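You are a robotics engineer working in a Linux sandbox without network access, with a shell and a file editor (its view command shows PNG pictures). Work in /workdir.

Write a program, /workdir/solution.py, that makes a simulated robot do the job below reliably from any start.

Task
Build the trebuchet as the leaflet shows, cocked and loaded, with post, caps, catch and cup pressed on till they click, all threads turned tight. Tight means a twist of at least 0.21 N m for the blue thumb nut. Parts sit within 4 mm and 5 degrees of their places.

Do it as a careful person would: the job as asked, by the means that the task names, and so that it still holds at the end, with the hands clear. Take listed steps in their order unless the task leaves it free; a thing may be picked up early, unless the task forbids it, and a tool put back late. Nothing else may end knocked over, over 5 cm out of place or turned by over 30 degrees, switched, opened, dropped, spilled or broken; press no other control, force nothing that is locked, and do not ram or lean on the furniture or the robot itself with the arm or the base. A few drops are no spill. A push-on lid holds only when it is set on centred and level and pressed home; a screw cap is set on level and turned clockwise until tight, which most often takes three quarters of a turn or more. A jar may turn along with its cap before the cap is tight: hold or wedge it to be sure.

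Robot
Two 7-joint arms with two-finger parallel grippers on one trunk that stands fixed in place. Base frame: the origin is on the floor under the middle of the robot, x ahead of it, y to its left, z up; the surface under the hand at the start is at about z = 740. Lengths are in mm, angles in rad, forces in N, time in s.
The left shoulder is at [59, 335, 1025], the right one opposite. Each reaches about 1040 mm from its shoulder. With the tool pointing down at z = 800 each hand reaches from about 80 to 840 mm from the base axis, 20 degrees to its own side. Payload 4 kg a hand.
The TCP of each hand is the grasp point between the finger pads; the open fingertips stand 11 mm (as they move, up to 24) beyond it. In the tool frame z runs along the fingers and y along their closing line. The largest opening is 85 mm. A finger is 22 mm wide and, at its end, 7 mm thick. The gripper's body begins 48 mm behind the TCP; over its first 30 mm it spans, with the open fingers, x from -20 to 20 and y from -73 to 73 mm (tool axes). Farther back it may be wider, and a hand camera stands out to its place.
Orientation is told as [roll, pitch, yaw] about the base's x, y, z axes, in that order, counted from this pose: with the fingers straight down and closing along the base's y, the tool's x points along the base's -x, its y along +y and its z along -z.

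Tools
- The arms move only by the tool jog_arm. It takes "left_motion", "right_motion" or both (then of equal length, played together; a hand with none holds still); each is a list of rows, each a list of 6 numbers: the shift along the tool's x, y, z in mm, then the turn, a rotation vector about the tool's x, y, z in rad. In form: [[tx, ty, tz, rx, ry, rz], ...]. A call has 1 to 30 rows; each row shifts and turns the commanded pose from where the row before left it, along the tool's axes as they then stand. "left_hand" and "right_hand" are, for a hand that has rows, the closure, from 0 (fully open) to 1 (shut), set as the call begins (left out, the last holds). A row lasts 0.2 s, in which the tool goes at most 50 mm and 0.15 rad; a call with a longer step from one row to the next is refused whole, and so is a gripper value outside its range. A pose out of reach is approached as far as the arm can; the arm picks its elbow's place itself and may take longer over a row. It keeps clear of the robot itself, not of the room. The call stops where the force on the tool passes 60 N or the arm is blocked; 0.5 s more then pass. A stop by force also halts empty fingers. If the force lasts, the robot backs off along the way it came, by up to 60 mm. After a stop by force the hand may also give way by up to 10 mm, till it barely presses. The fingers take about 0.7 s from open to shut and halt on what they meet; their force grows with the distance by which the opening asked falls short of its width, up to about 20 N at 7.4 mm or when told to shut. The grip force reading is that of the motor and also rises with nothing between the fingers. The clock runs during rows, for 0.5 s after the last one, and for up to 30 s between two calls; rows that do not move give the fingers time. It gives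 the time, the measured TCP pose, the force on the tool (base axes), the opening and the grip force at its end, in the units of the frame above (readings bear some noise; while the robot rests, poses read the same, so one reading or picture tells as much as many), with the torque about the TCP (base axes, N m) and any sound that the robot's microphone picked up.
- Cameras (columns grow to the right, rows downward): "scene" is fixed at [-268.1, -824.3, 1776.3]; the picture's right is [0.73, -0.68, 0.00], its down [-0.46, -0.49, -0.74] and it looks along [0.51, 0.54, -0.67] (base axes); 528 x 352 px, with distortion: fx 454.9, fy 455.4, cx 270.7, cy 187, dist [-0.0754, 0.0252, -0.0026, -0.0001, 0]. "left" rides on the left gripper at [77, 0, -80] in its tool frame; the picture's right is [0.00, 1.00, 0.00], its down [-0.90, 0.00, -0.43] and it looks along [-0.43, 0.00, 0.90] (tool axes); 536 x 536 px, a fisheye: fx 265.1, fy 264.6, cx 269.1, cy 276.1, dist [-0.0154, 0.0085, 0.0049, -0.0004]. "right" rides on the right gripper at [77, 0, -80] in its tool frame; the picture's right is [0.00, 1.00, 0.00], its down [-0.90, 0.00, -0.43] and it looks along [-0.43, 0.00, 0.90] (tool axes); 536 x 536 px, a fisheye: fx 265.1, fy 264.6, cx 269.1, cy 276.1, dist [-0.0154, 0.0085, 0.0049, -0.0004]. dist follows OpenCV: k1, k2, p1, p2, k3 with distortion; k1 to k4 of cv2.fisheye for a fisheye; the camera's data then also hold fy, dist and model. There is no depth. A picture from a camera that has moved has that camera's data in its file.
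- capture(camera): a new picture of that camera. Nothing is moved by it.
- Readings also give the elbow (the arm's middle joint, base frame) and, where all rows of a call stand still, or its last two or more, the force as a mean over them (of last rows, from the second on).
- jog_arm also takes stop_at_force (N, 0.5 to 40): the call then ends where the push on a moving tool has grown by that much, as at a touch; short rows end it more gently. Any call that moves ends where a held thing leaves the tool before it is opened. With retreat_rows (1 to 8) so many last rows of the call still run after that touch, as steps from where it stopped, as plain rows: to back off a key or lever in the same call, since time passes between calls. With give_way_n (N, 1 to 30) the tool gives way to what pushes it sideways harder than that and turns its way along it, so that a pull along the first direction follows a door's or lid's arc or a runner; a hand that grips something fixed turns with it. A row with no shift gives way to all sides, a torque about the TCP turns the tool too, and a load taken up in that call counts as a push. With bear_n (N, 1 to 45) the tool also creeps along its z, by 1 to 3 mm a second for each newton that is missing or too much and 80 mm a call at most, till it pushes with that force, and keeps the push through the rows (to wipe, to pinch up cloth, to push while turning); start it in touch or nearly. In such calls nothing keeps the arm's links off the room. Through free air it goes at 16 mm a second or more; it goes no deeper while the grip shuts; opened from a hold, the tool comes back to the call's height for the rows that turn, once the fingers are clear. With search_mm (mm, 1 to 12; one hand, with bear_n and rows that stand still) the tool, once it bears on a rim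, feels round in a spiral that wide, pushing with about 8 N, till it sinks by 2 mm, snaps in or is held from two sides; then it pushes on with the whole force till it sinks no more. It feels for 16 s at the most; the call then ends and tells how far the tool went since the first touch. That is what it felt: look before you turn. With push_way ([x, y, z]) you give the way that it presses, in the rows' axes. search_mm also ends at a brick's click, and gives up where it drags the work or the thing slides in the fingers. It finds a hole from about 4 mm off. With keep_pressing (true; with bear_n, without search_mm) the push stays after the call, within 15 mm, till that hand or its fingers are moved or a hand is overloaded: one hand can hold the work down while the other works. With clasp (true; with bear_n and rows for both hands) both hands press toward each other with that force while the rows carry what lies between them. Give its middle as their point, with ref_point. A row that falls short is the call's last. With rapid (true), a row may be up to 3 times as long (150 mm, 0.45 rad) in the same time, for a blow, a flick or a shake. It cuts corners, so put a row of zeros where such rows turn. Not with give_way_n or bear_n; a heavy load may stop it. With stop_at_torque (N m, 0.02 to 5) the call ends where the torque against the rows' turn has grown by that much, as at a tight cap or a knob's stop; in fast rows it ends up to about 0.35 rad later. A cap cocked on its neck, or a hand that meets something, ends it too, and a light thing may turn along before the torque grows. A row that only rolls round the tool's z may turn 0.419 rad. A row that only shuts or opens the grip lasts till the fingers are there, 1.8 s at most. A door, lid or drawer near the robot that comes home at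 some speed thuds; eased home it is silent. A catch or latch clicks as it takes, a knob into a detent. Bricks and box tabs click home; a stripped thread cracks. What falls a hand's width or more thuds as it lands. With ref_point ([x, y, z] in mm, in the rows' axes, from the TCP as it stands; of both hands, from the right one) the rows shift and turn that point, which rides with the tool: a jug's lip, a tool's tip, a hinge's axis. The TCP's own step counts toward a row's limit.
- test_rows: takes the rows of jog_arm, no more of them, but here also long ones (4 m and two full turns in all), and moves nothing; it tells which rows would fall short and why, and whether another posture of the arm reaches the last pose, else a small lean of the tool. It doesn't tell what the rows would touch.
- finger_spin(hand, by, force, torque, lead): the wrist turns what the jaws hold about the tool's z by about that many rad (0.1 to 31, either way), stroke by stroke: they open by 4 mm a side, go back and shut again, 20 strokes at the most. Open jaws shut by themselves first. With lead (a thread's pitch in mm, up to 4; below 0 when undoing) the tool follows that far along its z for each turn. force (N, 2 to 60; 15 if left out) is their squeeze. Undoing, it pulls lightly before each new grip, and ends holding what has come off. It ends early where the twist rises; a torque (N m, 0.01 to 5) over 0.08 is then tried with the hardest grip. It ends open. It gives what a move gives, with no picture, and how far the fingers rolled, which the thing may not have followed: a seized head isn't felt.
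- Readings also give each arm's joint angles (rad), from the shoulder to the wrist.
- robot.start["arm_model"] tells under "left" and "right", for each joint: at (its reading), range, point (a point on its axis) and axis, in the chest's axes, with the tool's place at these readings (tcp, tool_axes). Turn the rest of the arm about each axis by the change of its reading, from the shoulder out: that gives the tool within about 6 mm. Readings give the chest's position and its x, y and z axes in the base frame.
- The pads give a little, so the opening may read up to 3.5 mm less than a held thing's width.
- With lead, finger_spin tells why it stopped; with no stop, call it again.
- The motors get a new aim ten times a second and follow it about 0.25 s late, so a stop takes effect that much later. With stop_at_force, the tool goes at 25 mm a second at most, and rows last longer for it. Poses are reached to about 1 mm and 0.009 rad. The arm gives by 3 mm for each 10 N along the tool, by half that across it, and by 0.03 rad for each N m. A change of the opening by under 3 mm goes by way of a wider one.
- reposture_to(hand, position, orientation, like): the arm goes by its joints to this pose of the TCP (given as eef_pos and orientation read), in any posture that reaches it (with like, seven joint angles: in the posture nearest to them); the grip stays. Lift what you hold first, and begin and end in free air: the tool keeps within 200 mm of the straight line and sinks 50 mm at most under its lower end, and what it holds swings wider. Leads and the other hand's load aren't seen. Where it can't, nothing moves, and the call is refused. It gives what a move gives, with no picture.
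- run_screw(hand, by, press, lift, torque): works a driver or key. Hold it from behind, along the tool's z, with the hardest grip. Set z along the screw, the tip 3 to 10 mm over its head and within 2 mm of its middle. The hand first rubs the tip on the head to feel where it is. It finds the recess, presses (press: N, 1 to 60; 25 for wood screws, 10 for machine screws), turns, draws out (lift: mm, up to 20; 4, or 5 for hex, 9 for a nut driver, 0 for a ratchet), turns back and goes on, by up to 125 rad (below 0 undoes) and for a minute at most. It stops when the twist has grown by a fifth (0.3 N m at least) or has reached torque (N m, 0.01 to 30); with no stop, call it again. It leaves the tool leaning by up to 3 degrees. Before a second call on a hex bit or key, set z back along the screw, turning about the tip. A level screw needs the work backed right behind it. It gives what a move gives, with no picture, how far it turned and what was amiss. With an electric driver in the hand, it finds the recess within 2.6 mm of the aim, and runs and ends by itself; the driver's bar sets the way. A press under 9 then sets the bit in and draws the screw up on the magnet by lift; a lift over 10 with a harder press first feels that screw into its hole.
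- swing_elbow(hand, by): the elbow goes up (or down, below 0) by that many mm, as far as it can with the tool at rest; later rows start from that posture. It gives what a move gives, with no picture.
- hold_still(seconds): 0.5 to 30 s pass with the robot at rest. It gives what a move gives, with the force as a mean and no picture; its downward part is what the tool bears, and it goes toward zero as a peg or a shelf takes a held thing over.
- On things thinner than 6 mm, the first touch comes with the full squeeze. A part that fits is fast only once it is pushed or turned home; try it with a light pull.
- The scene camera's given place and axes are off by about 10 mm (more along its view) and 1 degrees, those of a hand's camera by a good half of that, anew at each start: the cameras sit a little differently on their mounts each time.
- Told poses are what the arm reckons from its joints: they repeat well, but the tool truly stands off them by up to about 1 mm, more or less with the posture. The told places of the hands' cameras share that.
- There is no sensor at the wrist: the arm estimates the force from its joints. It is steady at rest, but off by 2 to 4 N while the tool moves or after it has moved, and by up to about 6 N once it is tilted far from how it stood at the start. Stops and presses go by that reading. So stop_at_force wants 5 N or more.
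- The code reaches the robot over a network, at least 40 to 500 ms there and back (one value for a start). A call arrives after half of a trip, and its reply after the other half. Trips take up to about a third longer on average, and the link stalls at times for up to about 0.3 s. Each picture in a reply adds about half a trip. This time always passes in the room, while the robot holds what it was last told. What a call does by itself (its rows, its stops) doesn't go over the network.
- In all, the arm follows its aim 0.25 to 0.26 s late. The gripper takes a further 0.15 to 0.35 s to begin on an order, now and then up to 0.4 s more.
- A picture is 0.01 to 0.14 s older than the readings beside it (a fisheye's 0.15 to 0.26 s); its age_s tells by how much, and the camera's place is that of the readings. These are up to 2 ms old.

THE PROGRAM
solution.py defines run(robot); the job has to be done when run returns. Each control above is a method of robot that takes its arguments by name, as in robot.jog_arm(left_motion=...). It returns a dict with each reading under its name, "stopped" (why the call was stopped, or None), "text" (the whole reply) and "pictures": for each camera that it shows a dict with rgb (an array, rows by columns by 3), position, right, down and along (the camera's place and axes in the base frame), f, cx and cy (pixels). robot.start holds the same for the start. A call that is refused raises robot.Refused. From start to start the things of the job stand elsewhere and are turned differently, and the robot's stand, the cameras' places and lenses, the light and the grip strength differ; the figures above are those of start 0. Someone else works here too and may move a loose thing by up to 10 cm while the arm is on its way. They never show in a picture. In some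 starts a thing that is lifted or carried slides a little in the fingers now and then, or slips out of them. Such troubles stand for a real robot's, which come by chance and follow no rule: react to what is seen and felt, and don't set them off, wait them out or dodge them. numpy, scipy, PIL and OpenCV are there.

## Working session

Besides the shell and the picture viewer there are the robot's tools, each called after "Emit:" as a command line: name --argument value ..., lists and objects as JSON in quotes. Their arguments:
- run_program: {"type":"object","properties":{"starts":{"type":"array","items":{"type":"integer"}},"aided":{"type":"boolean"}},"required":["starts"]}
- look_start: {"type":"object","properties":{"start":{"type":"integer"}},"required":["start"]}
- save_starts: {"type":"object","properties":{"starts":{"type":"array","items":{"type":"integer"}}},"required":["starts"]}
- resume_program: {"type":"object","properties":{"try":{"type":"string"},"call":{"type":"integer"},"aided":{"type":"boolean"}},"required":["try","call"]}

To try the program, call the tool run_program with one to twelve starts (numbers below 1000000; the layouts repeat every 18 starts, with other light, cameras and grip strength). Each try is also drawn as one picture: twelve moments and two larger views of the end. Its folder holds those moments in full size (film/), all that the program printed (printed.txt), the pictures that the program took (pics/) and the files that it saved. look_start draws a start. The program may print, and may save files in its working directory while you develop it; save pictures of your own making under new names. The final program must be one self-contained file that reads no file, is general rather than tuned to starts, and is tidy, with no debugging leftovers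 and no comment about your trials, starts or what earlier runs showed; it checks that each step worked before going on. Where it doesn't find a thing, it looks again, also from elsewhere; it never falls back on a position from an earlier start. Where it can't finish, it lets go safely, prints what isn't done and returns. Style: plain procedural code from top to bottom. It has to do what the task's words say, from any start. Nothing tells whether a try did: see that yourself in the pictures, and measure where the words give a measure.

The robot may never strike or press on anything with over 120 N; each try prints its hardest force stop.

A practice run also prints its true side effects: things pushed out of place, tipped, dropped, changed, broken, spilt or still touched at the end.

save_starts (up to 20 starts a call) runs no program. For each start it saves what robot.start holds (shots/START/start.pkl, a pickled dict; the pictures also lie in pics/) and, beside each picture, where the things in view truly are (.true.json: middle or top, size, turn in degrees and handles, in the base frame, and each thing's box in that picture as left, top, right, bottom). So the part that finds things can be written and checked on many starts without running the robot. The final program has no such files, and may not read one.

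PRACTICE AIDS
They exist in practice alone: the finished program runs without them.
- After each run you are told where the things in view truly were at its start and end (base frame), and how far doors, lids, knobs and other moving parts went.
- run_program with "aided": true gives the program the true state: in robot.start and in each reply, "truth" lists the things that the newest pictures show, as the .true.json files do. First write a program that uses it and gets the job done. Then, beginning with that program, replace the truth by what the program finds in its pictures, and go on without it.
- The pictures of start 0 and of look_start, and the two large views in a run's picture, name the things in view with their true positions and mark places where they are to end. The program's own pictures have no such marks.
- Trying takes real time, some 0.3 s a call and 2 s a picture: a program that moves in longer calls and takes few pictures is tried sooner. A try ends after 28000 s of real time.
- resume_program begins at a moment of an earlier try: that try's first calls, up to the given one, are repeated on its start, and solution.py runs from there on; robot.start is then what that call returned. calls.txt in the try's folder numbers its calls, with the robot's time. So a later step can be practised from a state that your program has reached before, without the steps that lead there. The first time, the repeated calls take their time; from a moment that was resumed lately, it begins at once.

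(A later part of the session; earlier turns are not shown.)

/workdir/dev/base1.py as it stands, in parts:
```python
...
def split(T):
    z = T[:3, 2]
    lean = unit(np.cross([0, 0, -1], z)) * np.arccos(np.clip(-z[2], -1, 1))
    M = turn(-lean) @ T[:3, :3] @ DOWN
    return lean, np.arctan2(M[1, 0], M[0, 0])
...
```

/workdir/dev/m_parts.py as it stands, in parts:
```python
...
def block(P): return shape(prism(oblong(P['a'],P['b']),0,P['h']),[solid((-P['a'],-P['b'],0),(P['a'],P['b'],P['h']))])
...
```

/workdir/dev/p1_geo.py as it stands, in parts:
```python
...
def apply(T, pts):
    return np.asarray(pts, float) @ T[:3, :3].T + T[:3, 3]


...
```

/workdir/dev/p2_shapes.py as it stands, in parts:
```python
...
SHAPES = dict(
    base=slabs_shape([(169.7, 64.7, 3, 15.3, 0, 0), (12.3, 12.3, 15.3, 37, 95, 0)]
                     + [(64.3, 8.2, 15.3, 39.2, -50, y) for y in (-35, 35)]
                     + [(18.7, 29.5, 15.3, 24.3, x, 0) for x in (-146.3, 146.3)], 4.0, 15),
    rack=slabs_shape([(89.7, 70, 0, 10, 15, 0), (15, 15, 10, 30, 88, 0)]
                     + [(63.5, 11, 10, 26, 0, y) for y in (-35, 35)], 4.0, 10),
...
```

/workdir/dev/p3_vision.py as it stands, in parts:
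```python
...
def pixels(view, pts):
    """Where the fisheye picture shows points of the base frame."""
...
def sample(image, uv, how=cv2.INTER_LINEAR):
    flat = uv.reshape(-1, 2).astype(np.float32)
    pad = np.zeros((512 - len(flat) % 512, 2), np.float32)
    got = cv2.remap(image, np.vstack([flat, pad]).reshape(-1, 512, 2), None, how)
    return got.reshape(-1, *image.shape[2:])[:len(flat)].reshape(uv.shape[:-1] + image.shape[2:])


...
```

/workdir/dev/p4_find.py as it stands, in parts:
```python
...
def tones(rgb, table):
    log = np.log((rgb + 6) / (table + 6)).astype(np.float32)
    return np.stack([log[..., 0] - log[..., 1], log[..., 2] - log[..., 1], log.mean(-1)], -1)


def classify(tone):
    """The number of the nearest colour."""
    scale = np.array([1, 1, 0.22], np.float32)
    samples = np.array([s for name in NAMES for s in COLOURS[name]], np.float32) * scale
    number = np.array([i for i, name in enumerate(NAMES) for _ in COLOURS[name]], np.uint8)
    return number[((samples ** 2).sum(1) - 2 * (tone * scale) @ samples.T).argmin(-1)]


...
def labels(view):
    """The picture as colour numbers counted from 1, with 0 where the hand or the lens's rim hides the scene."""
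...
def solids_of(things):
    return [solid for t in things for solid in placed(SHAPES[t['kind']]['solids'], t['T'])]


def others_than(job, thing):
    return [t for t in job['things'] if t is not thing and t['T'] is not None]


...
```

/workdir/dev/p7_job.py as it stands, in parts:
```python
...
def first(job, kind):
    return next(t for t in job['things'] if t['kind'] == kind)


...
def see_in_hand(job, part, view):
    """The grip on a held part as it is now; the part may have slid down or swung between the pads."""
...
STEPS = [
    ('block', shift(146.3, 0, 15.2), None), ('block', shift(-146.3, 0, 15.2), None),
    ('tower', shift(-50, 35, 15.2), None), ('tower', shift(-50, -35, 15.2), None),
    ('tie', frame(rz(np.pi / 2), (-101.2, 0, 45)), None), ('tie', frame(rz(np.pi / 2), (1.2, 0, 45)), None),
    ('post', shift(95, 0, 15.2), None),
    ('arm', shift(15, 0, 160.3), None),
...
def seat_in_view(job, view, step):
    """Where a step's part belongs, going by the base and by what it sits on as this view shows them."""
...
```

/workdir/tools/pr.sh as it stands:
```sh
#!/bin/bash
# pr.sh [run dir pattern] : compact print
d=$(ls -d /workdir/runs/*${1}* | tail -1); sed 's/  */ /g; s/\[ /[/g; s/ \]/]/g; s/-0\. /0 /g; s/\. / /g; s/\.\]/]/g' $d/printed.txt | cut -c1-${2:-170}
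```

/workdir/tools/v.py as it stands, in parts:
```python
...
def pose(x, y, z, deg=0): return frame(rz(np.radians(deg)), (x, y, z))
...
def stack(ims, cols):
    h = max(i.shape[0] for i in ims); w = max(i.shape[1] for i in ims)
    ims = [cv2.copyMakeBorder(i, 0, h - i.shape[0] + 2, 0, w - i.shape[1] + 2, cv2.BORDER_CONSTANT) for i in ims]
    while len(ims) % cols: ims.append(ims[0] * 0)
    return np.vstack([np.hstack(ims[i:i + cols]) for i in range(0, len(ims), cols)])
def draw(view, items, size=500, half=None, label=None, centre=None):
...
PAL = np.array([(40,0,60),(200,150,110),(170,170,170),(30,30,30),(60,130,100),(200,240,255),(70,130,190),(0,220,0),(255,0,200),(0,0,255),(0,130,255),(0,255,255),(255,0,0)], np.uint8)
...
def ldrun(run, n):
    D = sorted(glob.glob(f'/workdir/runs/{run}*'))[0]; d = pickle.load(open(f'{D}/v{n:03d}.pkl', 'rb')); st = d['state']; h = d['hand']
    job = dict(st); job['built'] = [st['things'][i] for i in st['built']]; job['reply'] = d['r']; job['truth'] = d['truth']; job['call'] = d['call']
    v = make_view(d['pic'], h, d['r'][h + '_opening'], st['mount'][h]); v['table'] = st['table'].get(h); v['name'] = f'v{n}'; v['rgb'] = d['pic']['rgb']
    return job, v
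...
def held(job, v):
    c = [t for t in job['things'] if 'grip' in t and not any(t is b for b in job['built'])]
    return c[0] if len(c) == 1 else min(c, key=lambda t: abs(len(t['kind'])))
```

Emit:
run_program --starts '[0,23,33,24]' --aided true

```text
start 0: the program ran to its end; ended at 1102 s after 490 calls; force stops 0; side effects: none; picture: runs/028_start0/film.png
truly, at the start (base frame, mm): trebuchet base middle [470.0, -33.0, 759.0], turned -89.0 degrees; ballast block middle [547.0, -248.0, 755.0], turned 70.0 degrees; ballast block middle [349.0, -327.0, 755.0], turned -5.0 degrees; tower frame middle [527.0, 295.0, 830.0], turned -103.0 degrees; tower frame middle [595.0, 280.0, 830.0], turned -103.0 degrees; cross tie middle [337.0, 399.0, 744.0], turned 8.0 degrees; cross tie middle [308.0, 237.0, 744.0], turned -74.0 degrees; throwing arm middle [602.0, -53.0, 779.0], turned -90.0 degrees; counterweight disc middle [333.0, -479.0, 744.0], turned 98.0 degrees; counterweight disc middle [370.0, -398.0, 744.0], turned -68.0 degrees; counterweight disc middle [372.0, -244.0, 744.0], turned 93.0 degrees; contest ball middle [466.0, -378.0, 766.0], turned -111.0 degrees; bearing cap middle [578.0, 421.0, 747.0], turned -17.0 degrees; bearing cap middle [315.0, 55.0, 747.0], turned -86.0 degrees; catch post middle [336.0, 329.0, 817.0], turned 159.0 degrees; arm catch middle [400.0, 260.0, 754.0], turned 10.0 degrees
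truly, at the end (base frame, mm): trebuchet base middle [470.0, -32.0, 759.0], turned -89.0 degrees; ballast block middle [468.0, 114.0, 770.0], turned 91.0 degrees; ballast block middle [471.0, -179.0, 770.0], turned 90.0 degrees; tower frame middle [434.0, 17.0, 835.0], turned 91.0 degrees; tower frame middle [504.0, 18.0, 835.0], turned 91.0 degrees; cross tie middle [469.0, -34.0, 789.0], turned -179.0 degrees; cross tie middle [468.0, 69.0, 789.0], turned -179.0 degrees; throwing arm middle [469.0, -48.0, 928.0], turned -89.0 degrees; counterweight disc middle [468.0, 82.0, 926.0], turned -66.0 degrees; counterweight disc middle [468.0, 82.0, 935.0], turned 69.0 degrees; counterweight disc middle [468.0, 82.0, 917.0], turned -71.0 degrees; contest ball middle [471.0, -183.0, 954.0], turned 69.0 degrees; bearing cap middle [433.0, 17.0, 913.0], turned 91.0 degrees; bearing cap middle [504.0, 18.0, 913.0], turned 90.0 degrees; catch post middle [471.0, -127.0, 832.0], turned 92.0 degrees; arm catch middle [471.0, -127.0, 914.0], turned 91.0 degrees
0.1 -0. ] [-0.3 -0.  -0. ] 
[801s c424 v86]   down TOUCH [0.7 0.  6.8] r0.5 F [-1.   0.3 -1.7]
[802s c425 v86]   press 8 {} [ 0.2  0.3 -7.1] F [0.  1.3 5.1]
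[808s c430 v87]   judge nut 1 2 q0.71 [469.   82.9 947. ] y91 t2.3 
[808s c430 v87] IS_SEATED True
[814s c434 v88]   down free [ 0.3 -0.3 -0.6] r0.2 F [1.8 1.8 0.1]
[877s c435 v88]    > finger_spin {'hand': 'left', 'by': 20.0, 'force': 20, 'lead': 1.25, 'torque': 0.25} fingers rolled: 15.708 | strokes: 6
[950s c436 v88]    > finger_spin {'hand': 'left', 'by': 20.0, 'force': 20, 'lead': 1.25, 'torque': 0.25} fingers rolled: 15.708 | strokes: 6
[999s c437 v88]    > finger_spin {'hand': 'left', 'by': 20.0, 'force': 20, 'lead': 1.25, 'torque': 0.25} fingers rolled: 6.51 | strokes: 5 | stopped: the twist at the wrist rose to the torque asked for
[1012s c438 v88]    > finger_spin {'hand': 'left', 'by': 3.0, 'force': 60, 'lead': 1.25, 'torque': 0.29} fingers rolled: 0.035 | strokes: 2 | stopped: the twist at the wrist rose to the torque asked for
[1017s c443 v89]   judge nut 1 2 q0.66 [468.3  82.3 940.6] y-89 t0.9 
[1017s c443 v89] IS_SEATED True
[1017s c443 v89] TIGHTEN True
[1017s c443 v89] TAKE cup right cost0.0 w48.6 tips[0. 0. 6.] [ 624.5 -366.8  767.4] y-90 t0.0 
[1032s c448 v90]   judge cup 1 1 q0.92 [ 624.6 -366.5  740. ] y90 t0.0 
[1036s c450 v90]   down free [ 0.5 -0.4 -0.2] r0.3 F [-0.4 -0.5  1.4]
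[1042s c455 v91]   taken 48.5 [0.3 0.  0. ]
[1051s c459 v92]   inhand s0.86 [-0.   0.2 -0.2] [-0.  -0.1 -0. ] 
[1051s c459 v92]   seat [ 3.5 -0.4 -0.3] base moved [ 0.8 -1.6] 
[1054s c461 v92]   down TOUCH [0.3 0.8 7.9] r0.4 F [ 1.1 -0.1  0.4]
[1056s c462 v92]    > jog_arm {'bear_n': 8} heard: snap
[1056s c462 v92]   press 8 {} [-0.5  0.  -7.7] F [-1.   2.7  4.8]
[1061s c467 v93]   judge cup 1 2 q0.94 [ 471.3 -184.3  909.4] y-89 t0.5 
[1061s c467 v93] IS_SEATED True
[1061s c467 v93] TAKE ball right cost0.2 w51.5 tips[ 0.  0. 15.] [ 465.4 -378.9  775.7] y-90 t0.0 
[1070s c471 v94]   judge ball 1 1 q0.81 [ 465.3 -378.4  739.8] y91 t0.0 err[-0.7 -0.4 -0.2]
[1074s c473 v94]   down free [-0.3 -0.1 -0.2] r0.4 F [0.1 0.4 1.5]
[1081s c478 v95]   taken 51.5 [ 0.2  0.  -0.1]
[1090s c482 v96]   inhand s0.75 [ 0.5  0.2 -1.3] [ 0.1 -0.1 -0. ] err[ 0.2 -0.3  0.4]
[1094s c484 v96]   down TOUCH [0.5 0.6 0.3] r0.2 F [ 1.2 -0.3  2.3]
[1099s c489 v97]   judge ball 1 2 q0.90 [ 471.  -183.5  928.5] y-89 t0.4 err[ 0.  -0.5  0.5] tilt1
[1099s c489 v97] IS_SEATED True
The trebuchet is built.
real 1761 cpu 93 sim 1102.4 looks 97

start 23: the program ran to its end; ended at 1158 s after 456 calls; force stops 0; side effects: none; picture: runs/028_start23/film.png
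truly, at the start (base frame, mm): trebuchet base middle [592.0, -106.0, 759.0], turned -92.0 degrees; ballast block middle [547.0, -512.0, 755.0], turned -109.0 degrees; ballast block middle [476.0, -142.0, 755.0], turned -29.0 degrees; tower frame middle [658.0, 220.0, 830.0], turned -87.0 degrees; tower frame middle [728.0, 224.0, 830.0], turned -87.0 degrees; cross tie middle [556.0, 376.0, 744.0], turned -3.0 degrees; cross tie middle [519.0, 142.0, 744.0], turned -145.0 degrees; throwing arm middle [735.0, -113.0, 779.0], turned -92.0 degrees; counterweight disc middle [787.0, -506.0, 744.0], turned 150.0 degrees; counterweight disc middle [468.0, -489.0, 744.0], turned 77.0 degrees; counterweight disc middle [728.0, -331.0, 744.0], turned 108.0 degrees; contest ball middle [676.0, -470.0, 766.0], turned 147.0 degrees; bearing cap middle [440.0, -3.0, 747.0], turned 73.0 degrees; bearing cap middle [805.0, 160.0, 747.0], turned -131.0 degrees; catch post middle [690.0, 248.0, 827.0], turned 35.0 degrees; arm catch middle [511.0, 207.0, 754.0], turned 115.0 degrees
truly, at the end (base frame, mm): trebuchet base middle [592.0, -106.0, 759.0], turned -92.0 degrees; ballast block middle [596.0, 40.0, 770.0], turned -92.0 degrees; ballast block middle [589.0, -253.0, 770.0], turned 88.0 degrees; tower frame middle [629.0, -57.0, 835.0], turned 88.0 degrees; tower frame middle [558.0, -56.0, 835.0], turned -92.0 degrees; cross tie middle [592.0, -107.0, 789.0], turned 178.0 degrees; cross tie middle [594.0, -5.0, 789.0], turned 178.0 degrees; throwing arm middle [592.0, -122.0, 928.0], turned -91.0 degrees; counterweight disc middle [595.0, 9.0, 935.0], turned -61.0 degrees; counterweight disc middle [595.0, 8.0, 926.0], turned -89.0 degrees; counterweight disc middle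 [595.0, 8.0, 917.0], turned 47.0 degrees; contest ball middle [589.0, -257.0, 954.0], turned -33.0 degrees; bearing cap middle [629.0, -57.0, 913.0], turned -92.0 degrees; bearing cap middle [558.0, -56.0, 913.0], turned -91.0 degrees; catch post middle [589.0, -201.0, 832.0], turned 87.0 degrees; arm catch middle [589.0, -201.0, 914.0], turned 88.0 degrees
   judge nut 1 2 q0.70 [595.6   7.5 946.6] y-121 t1.0 
[836s c397 v79] IS_SEATED True
[851s c402 v80]   down free [ 0.  -0.3  0. ] r0.3 F [0.9 0.  1.1]
[914s c403 v80]    > finger_spin {'hand': 'left', 'by': 20.0, 'force': 20, 'lead': 1.25, 'torque': 0.25} fingers rolled: 14.661 | strokes: 6
[988s c404 v80]    > finger_spin {'hand': 'left', 'by': 20.0, 'force': 20, 'lead': 1.25, 'torque': 0.25} fingers rolled: 16.057 | strokes: 6
[1040s c405 v80]    > finger_spin {'hand': 'left', 'by': 20.0, 'force': 20, 'lead': 1.25, 'torque': 0.25} fingers rolled: 7.138 | strokes: 5 | stopped: the twist at the wrist rose to the torque asked for
[1053s c406 v80]    > finger_spin {'hand': 'left', 'by': 3.0, 'force': 60, 'lead': 1.25, 'torque': 0.29} fingers rolled: 0.035 | strokes: 2 | stopped: the twist at the wrist rose to the torque asked for
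[1059s c411 v81]   judge nut 1 2 q0.65 [595.7   8.9 940.3] y-92 t1.1 
[1059s c411 v81] IS_SEATED True
[1059s c411 v81] TIGHTEN True
[1059s c411 v81] TAKE cup right cost0.0 w48.6 tips[0. 0. 6.] [ 572.8 -349.3  767.4] y-90 t0.0 
[1077s c416 v82]   judge cup 1 1 q0.88 [ 572.8 -349.1  740. ] y90 t0.0 
[1082s c418 v82]   down free [ 0.1 -0.2  0.1] r0.3 F [-1.  -0.1  1.6]
[1090s c423 v83]   taken 48.4 [ 0.1  0.  -0.2]
[1100s c427 v84]   inhand s0.89 [-0.7  0.2  0.5] [ 0.1  0.  -0. ] 
[1106s c429 v84]    > jog_arm {'stop_at_force': 6} heard: snap | stopped in row 11 (right hand): the force on the tool changed by as much as was asked; the commanded pose now lies on the row's line, as far along as the tool got
[1106s c429 v84]   down TOUCH [ 0.4  0.  -0.1] r0.1 F [-0.9  1.   0.5]
[1113s c434 v85]   judge cup 1 2 q0.91 [ 589.3 -257.5  909. ] y-91 t0.7 
[1113s c434 v85] IS_SEATED True
[1113s c434 v85] TAKE ball right cost0.2 w51.5 tips[ 0.  0. 15.] [ 675.8 -470.3  775.7] y-90 t0.0 
[1122s c437 v86]   judge ball 1 1 q0.77 [ 675.2 -469.8  739.8] y90 t0.0 err[-0.8  0.2 -0.2]
[1127s c439 v86]   down free [ 0.4  0.4 -0.6] r0.5 F [-0.6  0.1 -0.8]
[1134s c444 v87]   taken 51.7 [ 0.   0.  -0.3]
[1144s c448 v88]   inhand s0.63 [ 1.2  0.7 -1.9] [0.2 0.1 0.1] err[1.  1.1 1.6]
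[1144s c448 v88]   seat [0.4 1.8 0.2] base moved [ 0.3 -0. ] 
[1149s c450 v88]   down TOUCH [0.4 1.5 1. ] r1.0 F [-1.2  1.3  0.7]
[1154s c455 v89]   seat [1.  1.4 0.3] base moved [ 0.  -0.4] 
[1154s c455 v89]   judge ball 1 2 q0.85 [ 589.2 -257.2  928. ] y-91 t0.9 err[ 0.2 -0.2 -0. ] tilt3
[1154s c455 v89] IS_SEATED True
The trebuchet is built.
real 1874 cpu 81 sim 1157.9 looks 89

start 33: the program ran to its end; ended at 247 s after 90 calls; force stops 0; side effects: none; picture: runs/028_start33/film.png
truly, at the start (base frame, mm): trebuchet base middle [611.0, -82.0, 759.0], turned -89.0 degrees; ballast block middle [797.0, -451.0, 755.0], turned 173.0 degrees; ballast block middle [520.0, -444.0, 755.0], turned -152.0 degrees; tower frame middle [591.0, 278.0, 830.0], turned -80.0 degrees; tower frame middle [660.0, 290.0, 830.0], turned -80.0 degrees; cross tie middle [502.0, 381.0, 744.0], turned 109.0 degrees; cross tie middle [483.0, 107.0, 744.0], turned 121.0 degrees; throwing arm middle [747.0, -45.0, 779.0], turned -88.0 degrees; counterweight disc middle [772.0, -293.0, 744.0], turned 143.0 degrees; counterweight disc middle [590.0, -328.0, 744.0], turned -131.0 degrees; counterweight disc middle [666.0, -303.0, 744.0], turned 13.0 degrees; contest ball middle [508.0, -298.0, 766.0], turned -93.0 degrees; bearing cap middle [439.0, 346.0, 747.0], turned 179.0 degrees; bearing cap middle [460.0, 191.0, 747.0], turned -105.0 degrees; catch post middle [623.0, 124.0, 817.0], turned 85.0 degrees; arm catch middle [440.0, 262.0, 754.0], turned 145.0 degrees
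truly, at the end (base frame, mm): trebuchet base middle [611.0, -82.0, 759.0], turned -89.0 degrees; ballast block middle [610.0, 65.0, 770.0], turned -89.0 degrees; ballast block middle [612.0, -228.0, 770.0], turned -90.0 degrees; tower frame middle [591.0, 278.0, 830.0], turned -80.0 degrees; tower frame middle [660.0, 290.0, 830.0], turned -80.0 degrees; cross tie middle [502.0, 381.0, 744.0], turned 109.0 degrees; cross tie middle [483.0, 107.0, 744.0], turned 121.0 degrees; throwing arm middle [747.0, -45.0, 779.0], turned -88.0 degrees; counterweight disc middle [772.0, -293.0, 744.0], turned 143.0 degrees; counterweight disc middle [590.0, -328.0, 744.0], turned -131.0 degrees; counterweight disc middle [666.0, -303.0, 744.0], turned 13.0 degrees; contest ball middle [508.0, -298.0, 766.0], turned -93.0 degrees; bearing cap middle [439.0, 346.0, 747.0], turned 179.0 degrees; bearing cap middle [460.0, 191.0, 747.0], turned -105.0 degrees; catch post middle [623.0, 124.0, 817.0], turned 85.0 degrees; arm catch middle [440.0, 262.0, 754.0], turned 145.0 degrees
[ 479.1 -130.4  740. ] y-1 t0.0 
[58s c32 v10]   judge catch 10 9 q0.74 [439.6 263.4 740. ] y145 t0.0 
[58s c32 v10]   judge cap 10 10 q0.81 [460.7 192.3 740. ] y75 t0.0 
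[58s c32 v10]   judge cap 10 6 q0.72 [439.5 346.2 740. ] y-1 t0.0 
[58s c32 v10]   judge tie 10 7 q0.83 [483.4 107.4 740. ] y121 t0.0 
[58s c32 v10]   judge tie 10 5 q0.77 [502.1 381.3 740. ] y109 t0.0 
[58s c32 v10]   judge nut 10 1 q0.60 [ 466.1 -377.5  740. ] y-0 t0.0 
[58s c32 v10]   judge block 10 10 q0.74 [ 520.3 -444.2  740. ] y27 t0.0 
[58s c32 v10]   judge block 10 10 q0.74 [ 797.6 -451.3  740. ] y-6 t0.0 
[58s c32 v10]   judge disc 10 4 q0.81 [ 666.  -302.9  740. ] y0 t0.0 
[58s c32 v10]   judge disc 10 4 q0.76 [ 771.9 -293.1  740. ] y0 t0.0 
[58s c32 v10]   judge disc 10 4 q0.76 [ 590.  -328.5  740. ] y-0 t0.0 
[58s c32 v10]   judge ring 10 4 q0.42 [ 696.4 -373.5  740. ] y-0 t0.0 
[101s c38 v12] cal right 7 0.72 [-1.6 -4.4  0.7] [-0.1 -0.  -0.6] [611.1 -82.8 740. ] y-89 t0.0
[123s c45 v14] cal left 7 0.77 [-0.7 -1.7 -2.9] [ 0.2 -0.3  0.2] [611.1 -81.4 740. ] y-89 t0.0
[123s c45 v14] TAKE block right cost1.9 w50 tips[ 0.   0.  13.7] [ 520.3 -444.2  774.9] y27 t0.0 
[136s c49 v15]   judge block 1 1 q0.87 [ 519.1 -445.   740. ] y-152 t0.0 err[-0.9 -1.  -0.1]
[141s c51 v15]   down free [-0.6  0.2  0.3] r0.2 F [-0.1  0.3  0.9]
[149s c56 v16]   taken 49.9 [-0.2  0.  -0.6]
[154s c59 v17]   inhand s0.82 [0.2 0.1 0.2] [-0.  -0.4 -0.4] err[ 0.5 -2.  -0.8]
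[154s c59 v17]   seat [ 1.6 -0.4 -0.2] base moved [ 0.1 -1.6] 
[159s c61 v17]   down free [ 0.  -0.4 -0.3] r0.4 F [ 0.1 -2.7  0.5]
[166s c66 v18]   judge block 1 2 q0.63 [ 612.4 -228.1  756.6] y-90 t2.3 err[ 0.8 -0.5  1.4]
[166s c66 v18] IS_SEATED True
[166s c66 v18] TAKE block right cost3.6 w50 tips[-5.2  0.  18. ] [ 792.2 -450.8  776.3] y-6 t30.0 
[175s c69 v19]   judge block 1 1 q0.56 [ 797.2 -452.3  740. ] y173 t0.0 err[ 0.2 -1.3 -0.2]
[180s c71 v19]   down free [0.  0.5 0.7] r0.4 F [0.8 2.3 0.4]
[188s c76 v20]   taken 49.9 [ 1.   0.  -0.7]
[196s c79 v21]   inhand s0.80 [-0.5  0.  -0.3] [ 0.2  1.3 -0.1] err[ 0.5 -1.5 -0.5] tilt1
[201s c81 v21]   down free [0.6 0.  0. ] r0.3 F [ 0.4 -0.4  2.2]
[207s c86 v22]   judge block 1 2 q0.89 [610.8  63.  749.4] y-89 t1.3 err[ 0.6 -1.8 -5.8]
[214s c89 v23]   judge block 2 5 q0.74 [614.2  61.5 750.8] y-90 t9.4 err[ 2.  -2.4 -4.5]
[214s c89 v23] IS_SEATED False
Not done: block, tower, tower, tie, tie, post, arm, catch, cap, cap, disc, disc, disc, nut, cup, ball
real 375 cpu 78 sim 246.7 looks 23

start 24: the program ran to its end; ended at 1077 s after 462 calls; force stops 0; side effects: none; picture: runs/028_start24/film.png
truly, at the start (base frame, mm): trebuchet base middle [645.0, 60.0, 759.0], turned -89.0 degrees; ballast block middle [625.0, -167.0, 755.0], turned 29.0 degrees; ballast block middle [545.0, -211.0, 755.0], turned -176.0 degrees; tower frame middle [708.0, 379.0, 830.0], turned -94.0 degrees; tower frame middle [778.0, 375.0, 830.0], turned -94.0 degrees; cross tie middle [511.0, 275.0, 744.0], turned -123.0 degrees; cross tie middle [510.0, -20.0, 744.0], turned 136.0 degrees; throwing arm middle [778.0, 74.0, 779.0], turned -91.0 degrees; counterweight disc middle [821.0, -139.0, 744.0], turned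 -45.0 degrees; counterweight disc middle [506.0, -112.0, 744.0], turned 131.0 degrees; counterweight disc middle [621.0, -307.0, 744.0], turned -37.0 degrees; contest ball middle [747.0, -184.0, 766.0], turned -79.0 degrees; bearing cap middle [696.0, 488.0, 747.0], turned 168.0 degrees; bearing cap middle [497.0, 466.0, 747.0], turned 167.0 degrees; catch post middle [537.0, 158.0, 817.0], turned -159.0 degrees; arm catch middle [597.0, 362.0, 754.0], turned 17.0 degrees
truly, at the end (base frame, mm): trebuchet base middle [645.0, 60.0, 759.0], turned -89.0 degrees; ballast block middle [641.0, 206.0, 770.0], turned 91.0 degrees; ballast block middle [647.0, -87.0, 770.0], turned -89.0 degrees; tower frame middle [679.0, 110.0, 835.0], turned 91.0 degrees; tower frame middle [609.0, 109.0, 835.0], turned -89.0 degrees; cross tie middle [642.0, 161.0, 789.0], turned 1.0 degrees; cross tie middle [645.0, 58.0, 789.0], turned -179.0 degrees; throwing arm middle [646.0, 44.0, 928.0], turned -88.0 degrees; counterweight disc middle [642.0, 174.0, 935.0], turned 2.0 degrees; counterweight disc middle [642.0, 174.0, 917.0], turned 16.0 degrees; counterweight disc middle [642.0, 174.0, 926.0], turned 73.0 degrees; contest ball middle [649.0, -91.0, 954.0], turned -33.0 degrees; bearing cap middle [609.0, 109.0, 913.0], turned -88.0 degrees; bearing cap middle [679.0, 110.0, 913.0], turned 91.0 degrees; catch post middle [647.0, -35.0, 832.0], turned 91.0 degrees; arm catch middle [647.0, -35.0, 914.0], turned 91.0 degrees
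 29.3 [-0.7  0.  -0. ]
[759s c396 v84]   inhand s0.81 [ 0.8  0.3 -1.2] [-0.  -0.1 -0.1] err[-0.8  0.3  1.6] tilt1
[763s c398 v84]   down free [ 0.6 -0.   1.8] r0.4 F [-1.3  1.8  4.7]
[765s c399 v84]   press 8 {} [ 0.1  0.  -0.2] F [-1.7  1.9  7.7]
[770s c404 v85]   judge nut 1 2 q0.36 [641.1 175.  963.9] y85 t0.1 err[-0.9  0.   2.8]
[770s c404 v85] IS_SEATED True
[783s c409 v86]   down free [-0.6 -0.  -0.6] r0.3 F [0.5 1.5 0.9]
[846s c410 v86]    > finger_spin {'hand': 'left', 'by': 20.0, 'force': 20, 'lead': 1.25, 'torque': 0.25} fingers rolled: 15.01 | strokes: 6
[907s c411 v86]    > finger_spin {'hand': 'left', 'by': 20.0, 'force': 20, 'lead': 1.25, 'torque': 0.25} fingers rolled: 12.741 | strokes: 5
[973s c412 v86]    > finger_spin {'hand': 'left', 'by': 20.0, 'force': 20, 'lead': 1.25, 'torque': 0.25} fingers rolled: 10.105 | strokes: 6 | stopped: the twist at the wrist rose to the torque asked for
[988s c413 v86]    > finger_spin {'hand': 'left', 'by': 3.0, 'force': 60, 'lead': 1.25, 'torque': 0.29} fingers rolled: 0.349 | strokes: 2 | stopped: the twist at the wrist rose to the torque asked for
[993s c418 v87]   judge nut 1 2 q0.58 [643.3 174.1 941.1] y-89 t1.6 
[993s c418 v87] IS_SEATED True
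[993s c418 v87] TIGHTEN True
[993s c418 v87] TAKE cup right cost0.3 w48.6 tips[0. 0. 6.] [ 714.6 -378.6  767.4] y-90 t0.0 
[1010s c423 v88]   judge cup 1 1 q0.86 [ 714.7 -378.4  740. ] y90 t0.0 
[1015s c425 v88]   down free [-0.4  0.7 -1.4] r0.4 F [0.  0.4 0.5]
[1022s c430 v89]   taken 48.4 [-0.8  0.   0.4]
[1031s c434 v90]   inhand s0.94 [ 0.1 -0.1 -0.5] [-0.8 -0.2  0. ] 
[1035s c436 v90]    > jog_arm {'stop_at_force': 6} heard: snap
[1035s c436 v90]   down free [-0.   0.7  0.9] r0.3 F [-1.6  1.   3.9]
[1040s c441 v91]   judge cup 1 2 q0.94 [648.5 -90.7 910.2] y-89 t0.6 
[1040s c441 v91] IS_SEATED True
[1040s c441 v91] TAKE ball right cost0.6 w51.5 tips[-2.1  0.  18.3] [ 744.2 -185.7  778.3] y45 t15.0 
[1046s c444 v92]   judge ball 1 1 q0.81 [ 746.5 -184.1  739.8] y-134 t0.0 err[-0.5 -0.1 -0.2] tilt65
[1051s c446 v92]   down free [ 0.4 -0.2 -0.9] r0.5 F [-1.6  1.5  0.7]
[1057s c451 v93]   taken 51.7 [-0.3  0.   0.5]
[1064s c454 v94]   inhand s0.92 [ 0.9  0.2 -1.7] [ 0. -0.  0.] err[-0.8  1.   1.7] tilt63
[1068s c456 v94]   down free [ 0.3 -0.1  0.7] r0.5 F [-1.5  1.1  3.5]
[1073s c461 v95]   judge ball 1 2 q0.82 [648.7 -90.1 929.5] y-89 t0.3 err[-0.3  0.9  1.5] tilt63
[1073s c461 v95] IS_SEATED True
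The trebuchet is built.
real 1697 cpu 80 sim 1077.0 looks 95
```

```bash
cd /workdir; cat > tools/odd.sh <<'E'
#!/bin/bash
# odd.sh pattern : only the unusual lines of runs
for d in /workdir/runs/*${1}*; do echo "== $(basename $d)"; sed 's/  */ /g; s/\[ /[/g; s/ \]/]/g; s/-0\. /0 /g; s/\. / /g; s/\.\]/]/g' $d/printed.txt | python3 -c "
import sys, re
L = sys.stdin.read().split('\n'); kind = ''
for l in L:
    m = re.search(r'TAKE (\w+)', l)
    if m: kind = m.group(1)
    odd = re.search(r'TRUTH|RELAY|NOT TAKEN|PUT|SEEK|BACK_OFF|PUSH_HOME|SET_DOWN|False|NOFIT|Trace|Error|File|search_mm|pop|thud|left the|short|block(ed)\b|Not done|real |crack|Warn|REVIEW|DROP', l)
    m = re.search(r'judge \w+ (\d+) \d+ q([\d.]+)', l)
    if m and (float(m.group(2)) < 0.45 and not re.search('rest|ring|leaflet|base|arm 10|rack', l) or m.group(1) == '2' and 'base' not in l): odd = True
    m = re.search(r'inhand s([\d.]+) \[(.*?)\] \[(.*?)\]', l)
    if m and (float(m.group(1)) < 0.5 or max(abs(float(x)) for x in (m.group(2) + ' ' + m.group(3)).split()) > 2.4): odd = True
    m = re.search(r'down \w+ \[(.*?)\]', l)
    if m and max(abs(float(x)) for x in m.group(1).split()) > 3: odd = True
    m = re.search(r'cost([\d.]+)', l)
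    if m and float(m.group(1)) > 6: odd = True
    if odd: print((l if kind in l else l + ' <' + kind)[:${2:-150}])
"; done
E
chmod +x tools/odd.sh; tools/odd.sh 028
```

```text
== 028_start0
[183s c89 v23] judge block 2 5 q0.77 [468.9 113.8 785.5] y-89 t1.2 err[0.8 0.2 0.6]
[222s c107 v26] down TOUCH [0.1 1.1 19.2] r0.4 F [-0.4 1 -2.5] <tower
[228s c113 v27] TRUTH tower frame [504 18 835] 91.0 0
[266s c134 v31] TRUTH tower frame [434 17 835] 91.0 0
[303s c154 v35] TAKE tie left cost10.7 w14.0 tips[-24 0 4.6] [367.3 402.9 768.3] y8 t15.0 RELAY [324 -52 740] y135 t0.0
[339s c170 v38] inhand s0.61 [-1.3 0.2 -1.3] [0.3 3 -0] err[0.5 -0.9 2.8] tilt4 <tie
[369s c190 v41] inhand s0.73 [-0.3 0.2 2.5] [-0.1 0.4 -0.1] err[-1 0.2 1.3] tilt1 <tie
[373s c192 v41] down TOUCH [-0.6 -0.4 14.3] r0.3 F [0.6 0.7 -0.7] <tie
[403s c210 v44] > jog_arm {} heard: thud | stopped in row 30 (left hand): the held thing left the tool; the commanded pose is now the measured one <po
[403s c210 v44] PUT False <post
[404s c212 v45] TRUTH catch post [431 -159 763] 84.0 90
[404s c212 v45] judge post 1 2 q0.06 [475.4 -124.9 755.3] y-89 t2.3 err[42.2 31.8 69.5] tilt90
[412s c216 v46] judge post 2 5 q0.03 [473.8 -125.7 763.3] y-88 t1.4 err[41.7 31.8 77.5] tilt90
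[412s c216 v46] IS_SEATED False <post
[429s c226 v49] SEEK None <post
[467s c243 v52] down TOUCH [0.6 -0.7 20.8] r0.5 F [0.9 1 0.5] <post
[476s c250 v53] down TOUCH [0.3 0.5 22.5] r0.4 F [2.5 -0.2 1.3] <post
[490s c252 v53] > jog_arm {'bear_n': 8, 'search_mm': 3} the right tool went since the first touch: [1.7, -3.8, -22.9] | heard: snap | stopped in row 4
[490s c252 v53] press 8 {'search_mm': 3} [1.7 -4 -22.8] F [-0.5 1.1 1.8] <post
[495s c257 v54] TRUTH catch post [471 -127 832] 92.0 0
[769s c408 v83] judge disc 2 5 q0.64 [469.1 82.3 930.5] y-90 t1.9 err[0.2 -0.7 0]
[801s c424 v86] down TOUCH [0.7 0 6.8] r0.5 F [-1 0.3 -1.7] <nut
[1054s c461 v92] down TOUCH [0.3 0.8 7.9] r0.4 F [1.1 -0.1 0.4] <cup
real 1761 cpu 93 sim 1102.4 looks 97 <ball
== 028_start23
[168s c69 v19] judge block 2 5 q0.57 [588.7 -252.9 755.5] y-91 t0.7 err[-0.5 0.2 0.4]
[224s c94 v24] TRUTH blue thumb nut [551 -425 747] 122.0 0 <tower
[254s c107 v26] down TOUCH [-0.2 -0.8 20.8] r0.3 F [1.1 -0.3 -0.4] <tower
[271s c118 v28] TRUTH tower frame [628 -57 835] 88.0 0
[317s c141 v32] TRUTH tower frame [558 -55 835] -92.0 0
[350s c156 v35] down TOUCH [0 0.2 14.2] r0.0 F [0.7 -0.2 2.4] <tie
[406s c184 v40] down TOUCH [-0.1 0.2 14.1] r0.4 F [0 -0.8 1.5] <tie
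[416s c190 v41] down TOUCH [-0.5 0.3 13.2] r0.2 F [0.6 0.7 0.8] <tie
[455s c211 v45] inhand s0.63 [-5.1 -0.3 9.2] [-0.4 1.8 -0.5] err[3.1 -1.4 -11] <post
[460s c213 v45] down TOUCH [-0.1 -1.1 11.5] r0.2 F [-0.9 -0.4 2.9] <post
[467s c218 v46] inhand s0.58 [-4.8 -0.3 8.4] [0 0.5 -1] err[1.1 -0.7 -10.1] tilt2 <post
[474s c220 v46] down TOUCH [0.7 -0.2 -8.3] r0.2 F [0.7 0.2 1.8] <post
[482s c226 v47] TRUTH catch post [589 -201 832] 87.0 0
real 1874 cpu 81 sim 1157.9 looks 89 <ball
== 028_start24
[142s c60 v17] inhand s0.90 [0.2 0.1 2.5] [0.1 -0.2 -0.1] err[-0.3 -0.4 0.4] tilt1 <block
[197s c91 v23] judge block 2 5 q0.61 [640.8 206.4 784.7] y-89 t1.2 err[-0.1 0.7 -0.1]
[231s c108 v26] down TOUCH [0.3 0.2 22.7] r0.3 F [0.6 1.5 1.3] <tower
[249s c120 v28] TRUTH tower frame [679 110 835] 91.0 0
[286s c141 v32] TRUTH tower frame [609 109 835] -89.0 0
[397s c205 v44] TRUTH catch post [647 -35 832] 91.0 0
[474s c250 v53] judge catch 2 5 q0.61 [646.3 -34.2 900.2] y-89 t2.9 err[-0.6 0.1 0.5]
[646s c338 v70] TRUTH blue thumb nut [538 -299 747] -32.0 0 <disc
[680s c358 v74] judge nut 1 1 q0.25 [537.7 -298.2 740] y-114 t0.0 err[-0.3 0.8 0.2]
[680s c358 v74] judge nut 1 3 q0.31 [537.7 -298.2 740] y-24 t0.0 err[-0.3 0.8 0.2]
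[699s c368 v77] SEEK None <nut
[699s c368 v77] NOT TAKEN 84.8  <nut
[710s c372 v78] judge nut 1 1 q0.28 [537.8 -298.3 740.8] y-66 t0.6 err[-0.2 0.8 1]
[710s c372 v78] judge nut 1 2 q0.31 [537.8 -298.1 740] y0 t0.0 err[-0.2 0.9 0.2]
[728s c382 v81] SEEK None <nut
[728s c382 v81] NOT TAKEN 85.3  <nut
[740s c386 v82] judge nut 1 1 q0.30 [538.3 -298.1 755.3] y135 t0.6 err[0.3 0.9 1.2]
[740s c386 v82] judge nut 1 1 q0.31 [538.3 -298 740] y0 t0.0 err[0.3 1 0.2]
[770s c404 v85] judge nut 1 2 q0.36 [641.1 175 963.9] y85 t0.1 err[-0.9 0 2.8]
real 1697 cpu 80 sim 1077.0 looks 95 <ball
== 028_start33
[214s c89 v23] judge block 2 5 q0.74 [614.2 61.5 750.8] y-90 t9.4 err[2 -2.4 -4.5]
[214s c89 v23] IS_SEATED False <block
Not done: block, tower, tower, tie, tie, post, arm, catch, cap, cap, disc, disc, disc, nut, cup, ball
real 375 cpu 78 sim 246.7 looks 23 <block
```

```bash
cd /workdir
cat > /tmp/a.py <<'E'
exec(open('/workdir/tools/v.py').read())
ims = []
for run, n in (('028_start33', 22), ('028_start33', 23), ('028_start0', 22), ('028_start24', 22)):
    job, v = ldrun(run, n); part = held(job, v)
    seat = seat_in_view(job, v, STEPS[1]); bl = solids_of(others_than(job, part))
    ims.append(draw(v, [(SHAPES['block'], seat, bl)], 500, half=80))
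for run, n, k in (('028_start23', 45, 'post'), ('028_start23', 46, 'post')):
    job, v = ldrun(run, n); part = first(job, k); see_in_hand(job, part, v)
    ims.append(draw(v, [(SHAPES[k], part['T'], [])], 500, half=110))
cv2.imwrite('/tmp/a.png', stack(ims, 3))
E
python3 /tmp/a.py; tools/pr.sh 028_start23 | sed -n '/TAKE post/,/TAKE arm/p'; tools/pr.sh 028_start0 | sed -n '/TAKE post/,/TAKE arm/p'
```

```text
[423s c196 v42] TAKE post left cost1.1 w16 tips[0 7 114.9] [688.2 251.7 886.1] y-57 t30.0 
[434s c200 v43] judge post 1 1 q0.56 [691.5 246.9 750] y-145 t0.0 err[0.5 -1.1 0.2]
[439s c202 v43] down free [0.7 0 -0.9] r0.3 F [1.5 0.8 1.8]
[446s c207 v44] taken 15.7 [0.4 0 1.1]
[455s c211 v45] inhand s0.63 [-5.1 -0.3 9.2] [-0.4 1.8 -0.5] err[3.1 -1.4 -11]
[460s c213 v45] down TOUCH [-0.1 -1.1 11.5] r0.2 F [-0.9 -0.4 2.9]
[462s c214 v45] press 8 {} [0.2 -0.1 -0.1] F [-1.1 0.7 7.1]
[464s c215 v45] press 13 {} [0.2 0.3 -0.1] F [-2 0.5 13.4]
[467s c218 v46] inhand s0.58 [-4.8 -0.3 8.4] [0 0.5 -1] err[1.1 -0.7 -10.1] tilt2
[474s c220 v46] down TOUCH [0.7 -0.2 -8.3] r0.2 F [0.7 0.2 1.8]
[476s c221 v46] > jog_arm {'bear_n': 8} heard: snap
[476s c221 v46] press 8 {} [-0.3 0.9 -1] F [-3.4 4.4 7.9]
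[482s c226 v47] TRUTH catch post [589 -201 832] 87.0 0
[482s c226 v47] judge post 1 2 q0.74 [586.9 -203.1 756.6] y-93 t1.0 err[-0.9 -1.5 1.8]
[482s c226 v47] IS_SEATED True
[482s c226 v47] TAKE arm right cost1.3 w16.2 tips[-22.8 0 -6] [735.8 -97.2 770.7] y88 t15.3 
[379s c198 v42] TAKE post left cost0.0 w16 tips[0 0 113] [336.7 328.6 877.5] y-111 t0.0 
[386s c202 v43] judge post 1 1 q0.67 [336.5 328.4 740] y159 t0.0 err[0.5 -0.6 0.3]
[390s c204 v43] down free [0.1 0 -0.6] r0.2 F [-0.8 -0.1 -2.6]
[396s c209 v44] taken 15.5 [0.2 0 0.4]
[403s c210 v44] > jog_arm {} heard: thud | stopped in row 30 (left hand): the held thing left the tool; the commanded pose is now the measured one
[403s c210 v44] PUT False
[404s c212 v45] TRUTH catch post [431 -159 763] 84.0 90
[404s c212 v45] judge post 1 2 q0.06 [475.4 -124.9 755.3] y-89 t2.3 err[42.2 31.8 69.5] tilt90
[412s c216 v46] judge post 2 5 q0.03 [473.8 -125.7 763.3] y-88 t1.4 err[41.7 31.8 77.5] tilt90
[412s c216 v46] IS_SEATED False
[429s c226 v49] judge post 3 10 q0.63 [446.8 -84.2 763.4] y166 t89.9 err[-1.6 -0.5 0.2] tilt90
[429s c226 v49] SEEK None
[429s c226 v49] TAKE post right cost3.5 w31 tips[7.8 0 135.2] [414.5 -232.7 771.8] y64 t46.5 
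[444s c230 v50] judge post 1 1 q0.73 [447.2 -84.6 763.4] y167 t89.9 err[-1.1 -0.9 0.2] tilt90
[449s c232 v50] down free [-1.2 -0.2 -0.3] r0.3 F [2.2 -1.2 0]
[455s c237 v51] taken 33.5 [-0.6 0 -0.1]
[464s c241 v52] inhand s0.65 [1 -1.4 0.1] [0.5 -0.2 1.2] err[1.8 -0.9 0.6]
[467s c243 v52] down TOUCH [0.6 -0.7 20.8] r0.5 F [0.9 1 0.5]
[469s c244 v52] press 8 {} [0.2 0 -0.3] F [1.6 0.9 7.5]
[470s c245 v52] press 13 {} [-0.2 0.4 -0.2] F [0.9 -0.3 12.2]
[473s c248 v53] inhand s0.75 [1.1 -1.4 -0.4] [1.2 -0.9 1] err[1.4 0.4 0.4] tilt1
[476s c250 v53] down TOUCH [0.3 0.5 22.5] r0.4 F [2.5 -0.2 1.3]
[477s c251 v53] press 8 {} [0.2 0.1 -0.2] F [0.9 0.9 8]
[490s c252 v53] > jog_arm {'bear_n': 8, 'search_mm': 3} the right tool went since the first touch: [1.7, -3.8, -22.9] | heard: snap | stopped in row 4 (right hand): it sa
[490s c252 v53] press 8 {'search_mm': 3} [1.7 -4 -22.8] F [-0.5 1.1 1.8]
[495s c257 v54] TRUTH catch post [471 -127 832] 92.0 0
[495s c257 v54] judge post 1 2 q0.80 [470.6 -126.8 756] y92 t1.0 err[-0.3 -1.2 1.2]
[495s c257 v54] IS_SEATED True
[495s c257 v54] TAKE arm left cost1.1 w16.2 tips[-20 0 -3.4] [602 -33.6 773.6] y-90 t1.6 
```

View /tmp/a.png

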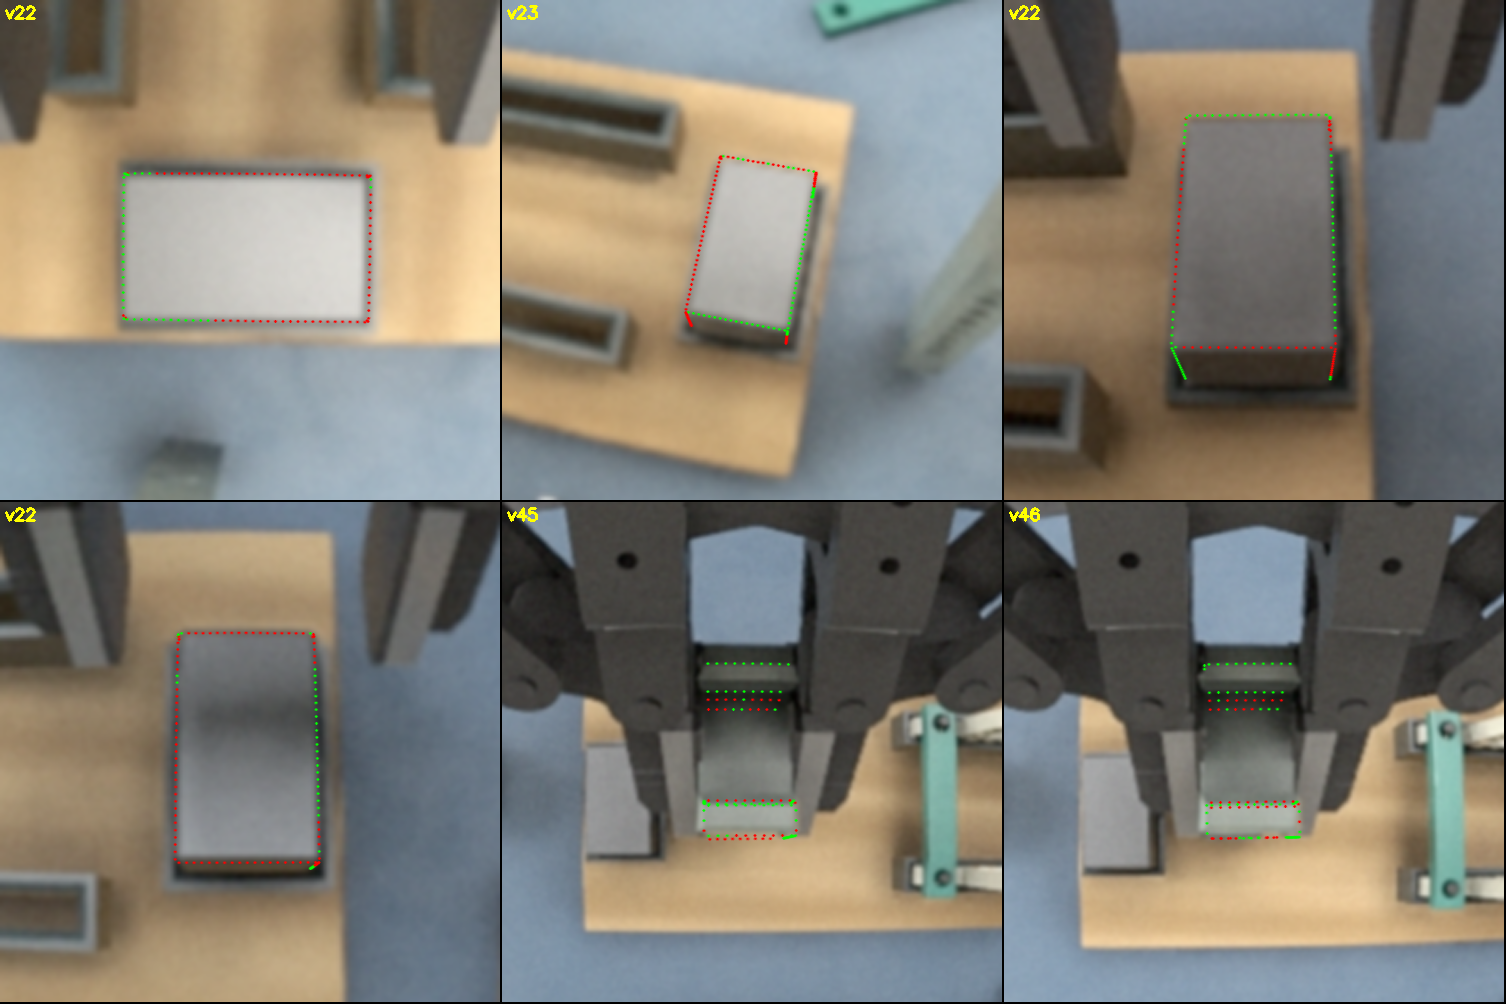

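```bash
cd /workdir && cat > /tmp/a.py <<'E'
exec(open('/workdir/tools/v.py').read())
ims = []
for run, ns in (('028_start24', (74, 75, 77, 78)), ('028_start23', (76,)), ('028_start0', (84,)), ('026', (79,))):
  for n in ns:
    job, v = ldrun(run, n); part = first(job, 'nut'); T = part['T'] if part['T'] is not None else pose(538, -298, 740)
    uv = pixels(v, apply(T, SHAPES['nut']['middle'])).round().astype(int); L = labels(v)
    sl = np.s_[max(0, uv[1] - 50):uv[1] + 50, max(0, uv[0] - 50):uv[0] + 50]
    ims += [cv2.resize(np.hstack([v['rgb'][sl][..., ::-1], PAL[L[sl]]]), None, fx=2, fy=2, interpolation=cv2.INTER_NEAREST)]
    some = v['soft'][2::4, 2::4].reshape(-1, 3); tb = np.median(some[classify(tones(some, v['table'])) == 0], 0)
    px = sample(v['soft'], pixels(v, apply(T, SHAPES['nut']['core']))); t = tones(px, tb)
    print(run, n, tb, np.median(px, 0), np.percentile(t, [15, 50, 85], axis=0).round(2).tolist())
cv2.imwrite('/tmp/a.png', stack(ims, 3))
E
python3 /tmp/a.py; tools/pr.sh 028_start24 | sed -n '/TAKE nut/,/finger_spin/p' | cut -c1-130
```

```text
028_start24 74 [100.75 122.5  145.25] [137.06 157.4  209.83] [[0.02, 0.08, 0.19], [0.06, 0.11, 0.3], [0.09, 0.14, 0.37]]
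028_start24 75 [ 90.54 110.61 131.91] [ 60.43  93.89 157.47] [[-0.23, 0.3, -0.19], [-0.21, 0.32, -0.12], [-0.18, 0.33, -0.09]]
028_start24 77 [101.44 123.29 146.5 ] [143.65 162.16 210.89] [[0.04, 0.06, 0.06], [0.08, 0.08, 0.32], [0.1, 0.12, 0.4]]
028_start24 78 [ 99.58 121.22 143.73] [133.52 154.38 206.68] [[0.01, 0.09, 0.18], [0.06, 0.1, 0.29], [0.09, 0.15, 0.37]]
028_start23 76 [ 70.74  88.99 107.12] [ 50.18  75.43 126.81] [[-0.23, 0.28, -0.4], [-0.16, 0.31, -0.1], [-0.09, 0.36, -0.04]]
028_start0 84 [ 84.38 105.75 126.03] [ 53.89  81.86 136.29] [[-0.2, 0.3, -0.5], [-0.17, 0.32, -0.19], [-0.15, 0.33, -0.17]]
026 79 [62.21 79.26 97.2 ] [ 34.57  59.15 106.17] [[-0.28, 0.34, -0.47], [-0.25, 0.36, -0.24], [-0.22, 0.37, -0.2]]
[674s c355 v73] TAKE nut right cost2.5 w29.5 tips[-7.2 0 6.5] [537.3 -302.7 767.1] y90 t30.0 
[680s c358 v74] judge nut 1 1 q0.25 [537.7 -298.2 740] y-114 t0.0 err[-0.3 0.8 0.2]
[680s c358 v74] judge nut 1 3 q0.31 [537.7 -298.2 740] y-24 t0.0 err[-0.3 0.8 0.2]
[699s c368 v77] judge nut 3 5 q0.59 [537.5 -297.9 740.8] y-0 t0.6 err[-0.5 1.2 1]
[699s c368 v77] SEEK None
[699s c368 v77] NOT TAKEN 84.8 
[699s c368 v77] TAKE nut right cost2.4 w29.5 tips[-7.2 0 6.5] [537.5 -302.3 768] y90 t29.4 
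[710s c372 v78] judge nut 1 1 q0.28 [537.8 -298.3 740.8] y-66 t0.6 err[-0.2 0.8 1]
[710s c372 v78] judge nut 1 2 q0.31 [537.8 -298.1 740] y0 t0.0 err[-0.2 0.9 0.2]
[728s c382 v81] judge nut 3 4 q0.59 [537.4 -298.1 741] y-0 t0.6 err[-0.6 1 1.2]
[728s c382 v81] SEEK None
[728s c382 v81] NOT TAKEN 85.3 
[728s c382 v81] TAKE nut right cost2.3 w29.5 tips[7.9 0 8.8] [540 -300.7 767.2] y135 t29.4 
[740s c386 v82] judge nut 1 1 q0.30 [538.3 -298.1 755.3] y135 t0.6 err[0.3 0.9 1.2]
[740s c386 v82] judge nut 1 1 q0.31 [538.3 -298 740] y0 t0.0 err[0.3 1 0.2]
[745s c388 v82] down free [0.5 0.2 -0.7] r0.3 F [0.7 1.2 -1.6]
[751s c393 v83] taken 29.3 [-0.7 0 -0]
[759s c396 v84] inhand s0.81 [0.8 0.3 -1.2] [0 -0.1 -0.1] err[-0.8 0.3 1.6] tilt1
[763s c398 v84] down free [0.6 0 1.8] r0.4 F [-1.3 1.8 4.7]
[765s c399 v84] press 8 {} [0.1 0 -0.2] F [-1.7 1.9 7.7]
[770s c404 v85] judge nut 1 2 q0.36 [641.1 175 963.9] y85 t0.1 err[-0.9 0 2.8]
[770s c404 v85] IS_SEATED True
[783s c409 v86] down free [-0.6 0 -0.6] r0.3 F [0.5 1.5 0.9]
[846s c410 v86] > finger_spin {'hand': 'left', 'by': 20.0, 'force': 20, 'lead': 1.25, 'torque': 0.25} fingers rolled: 15.01 | stro
```

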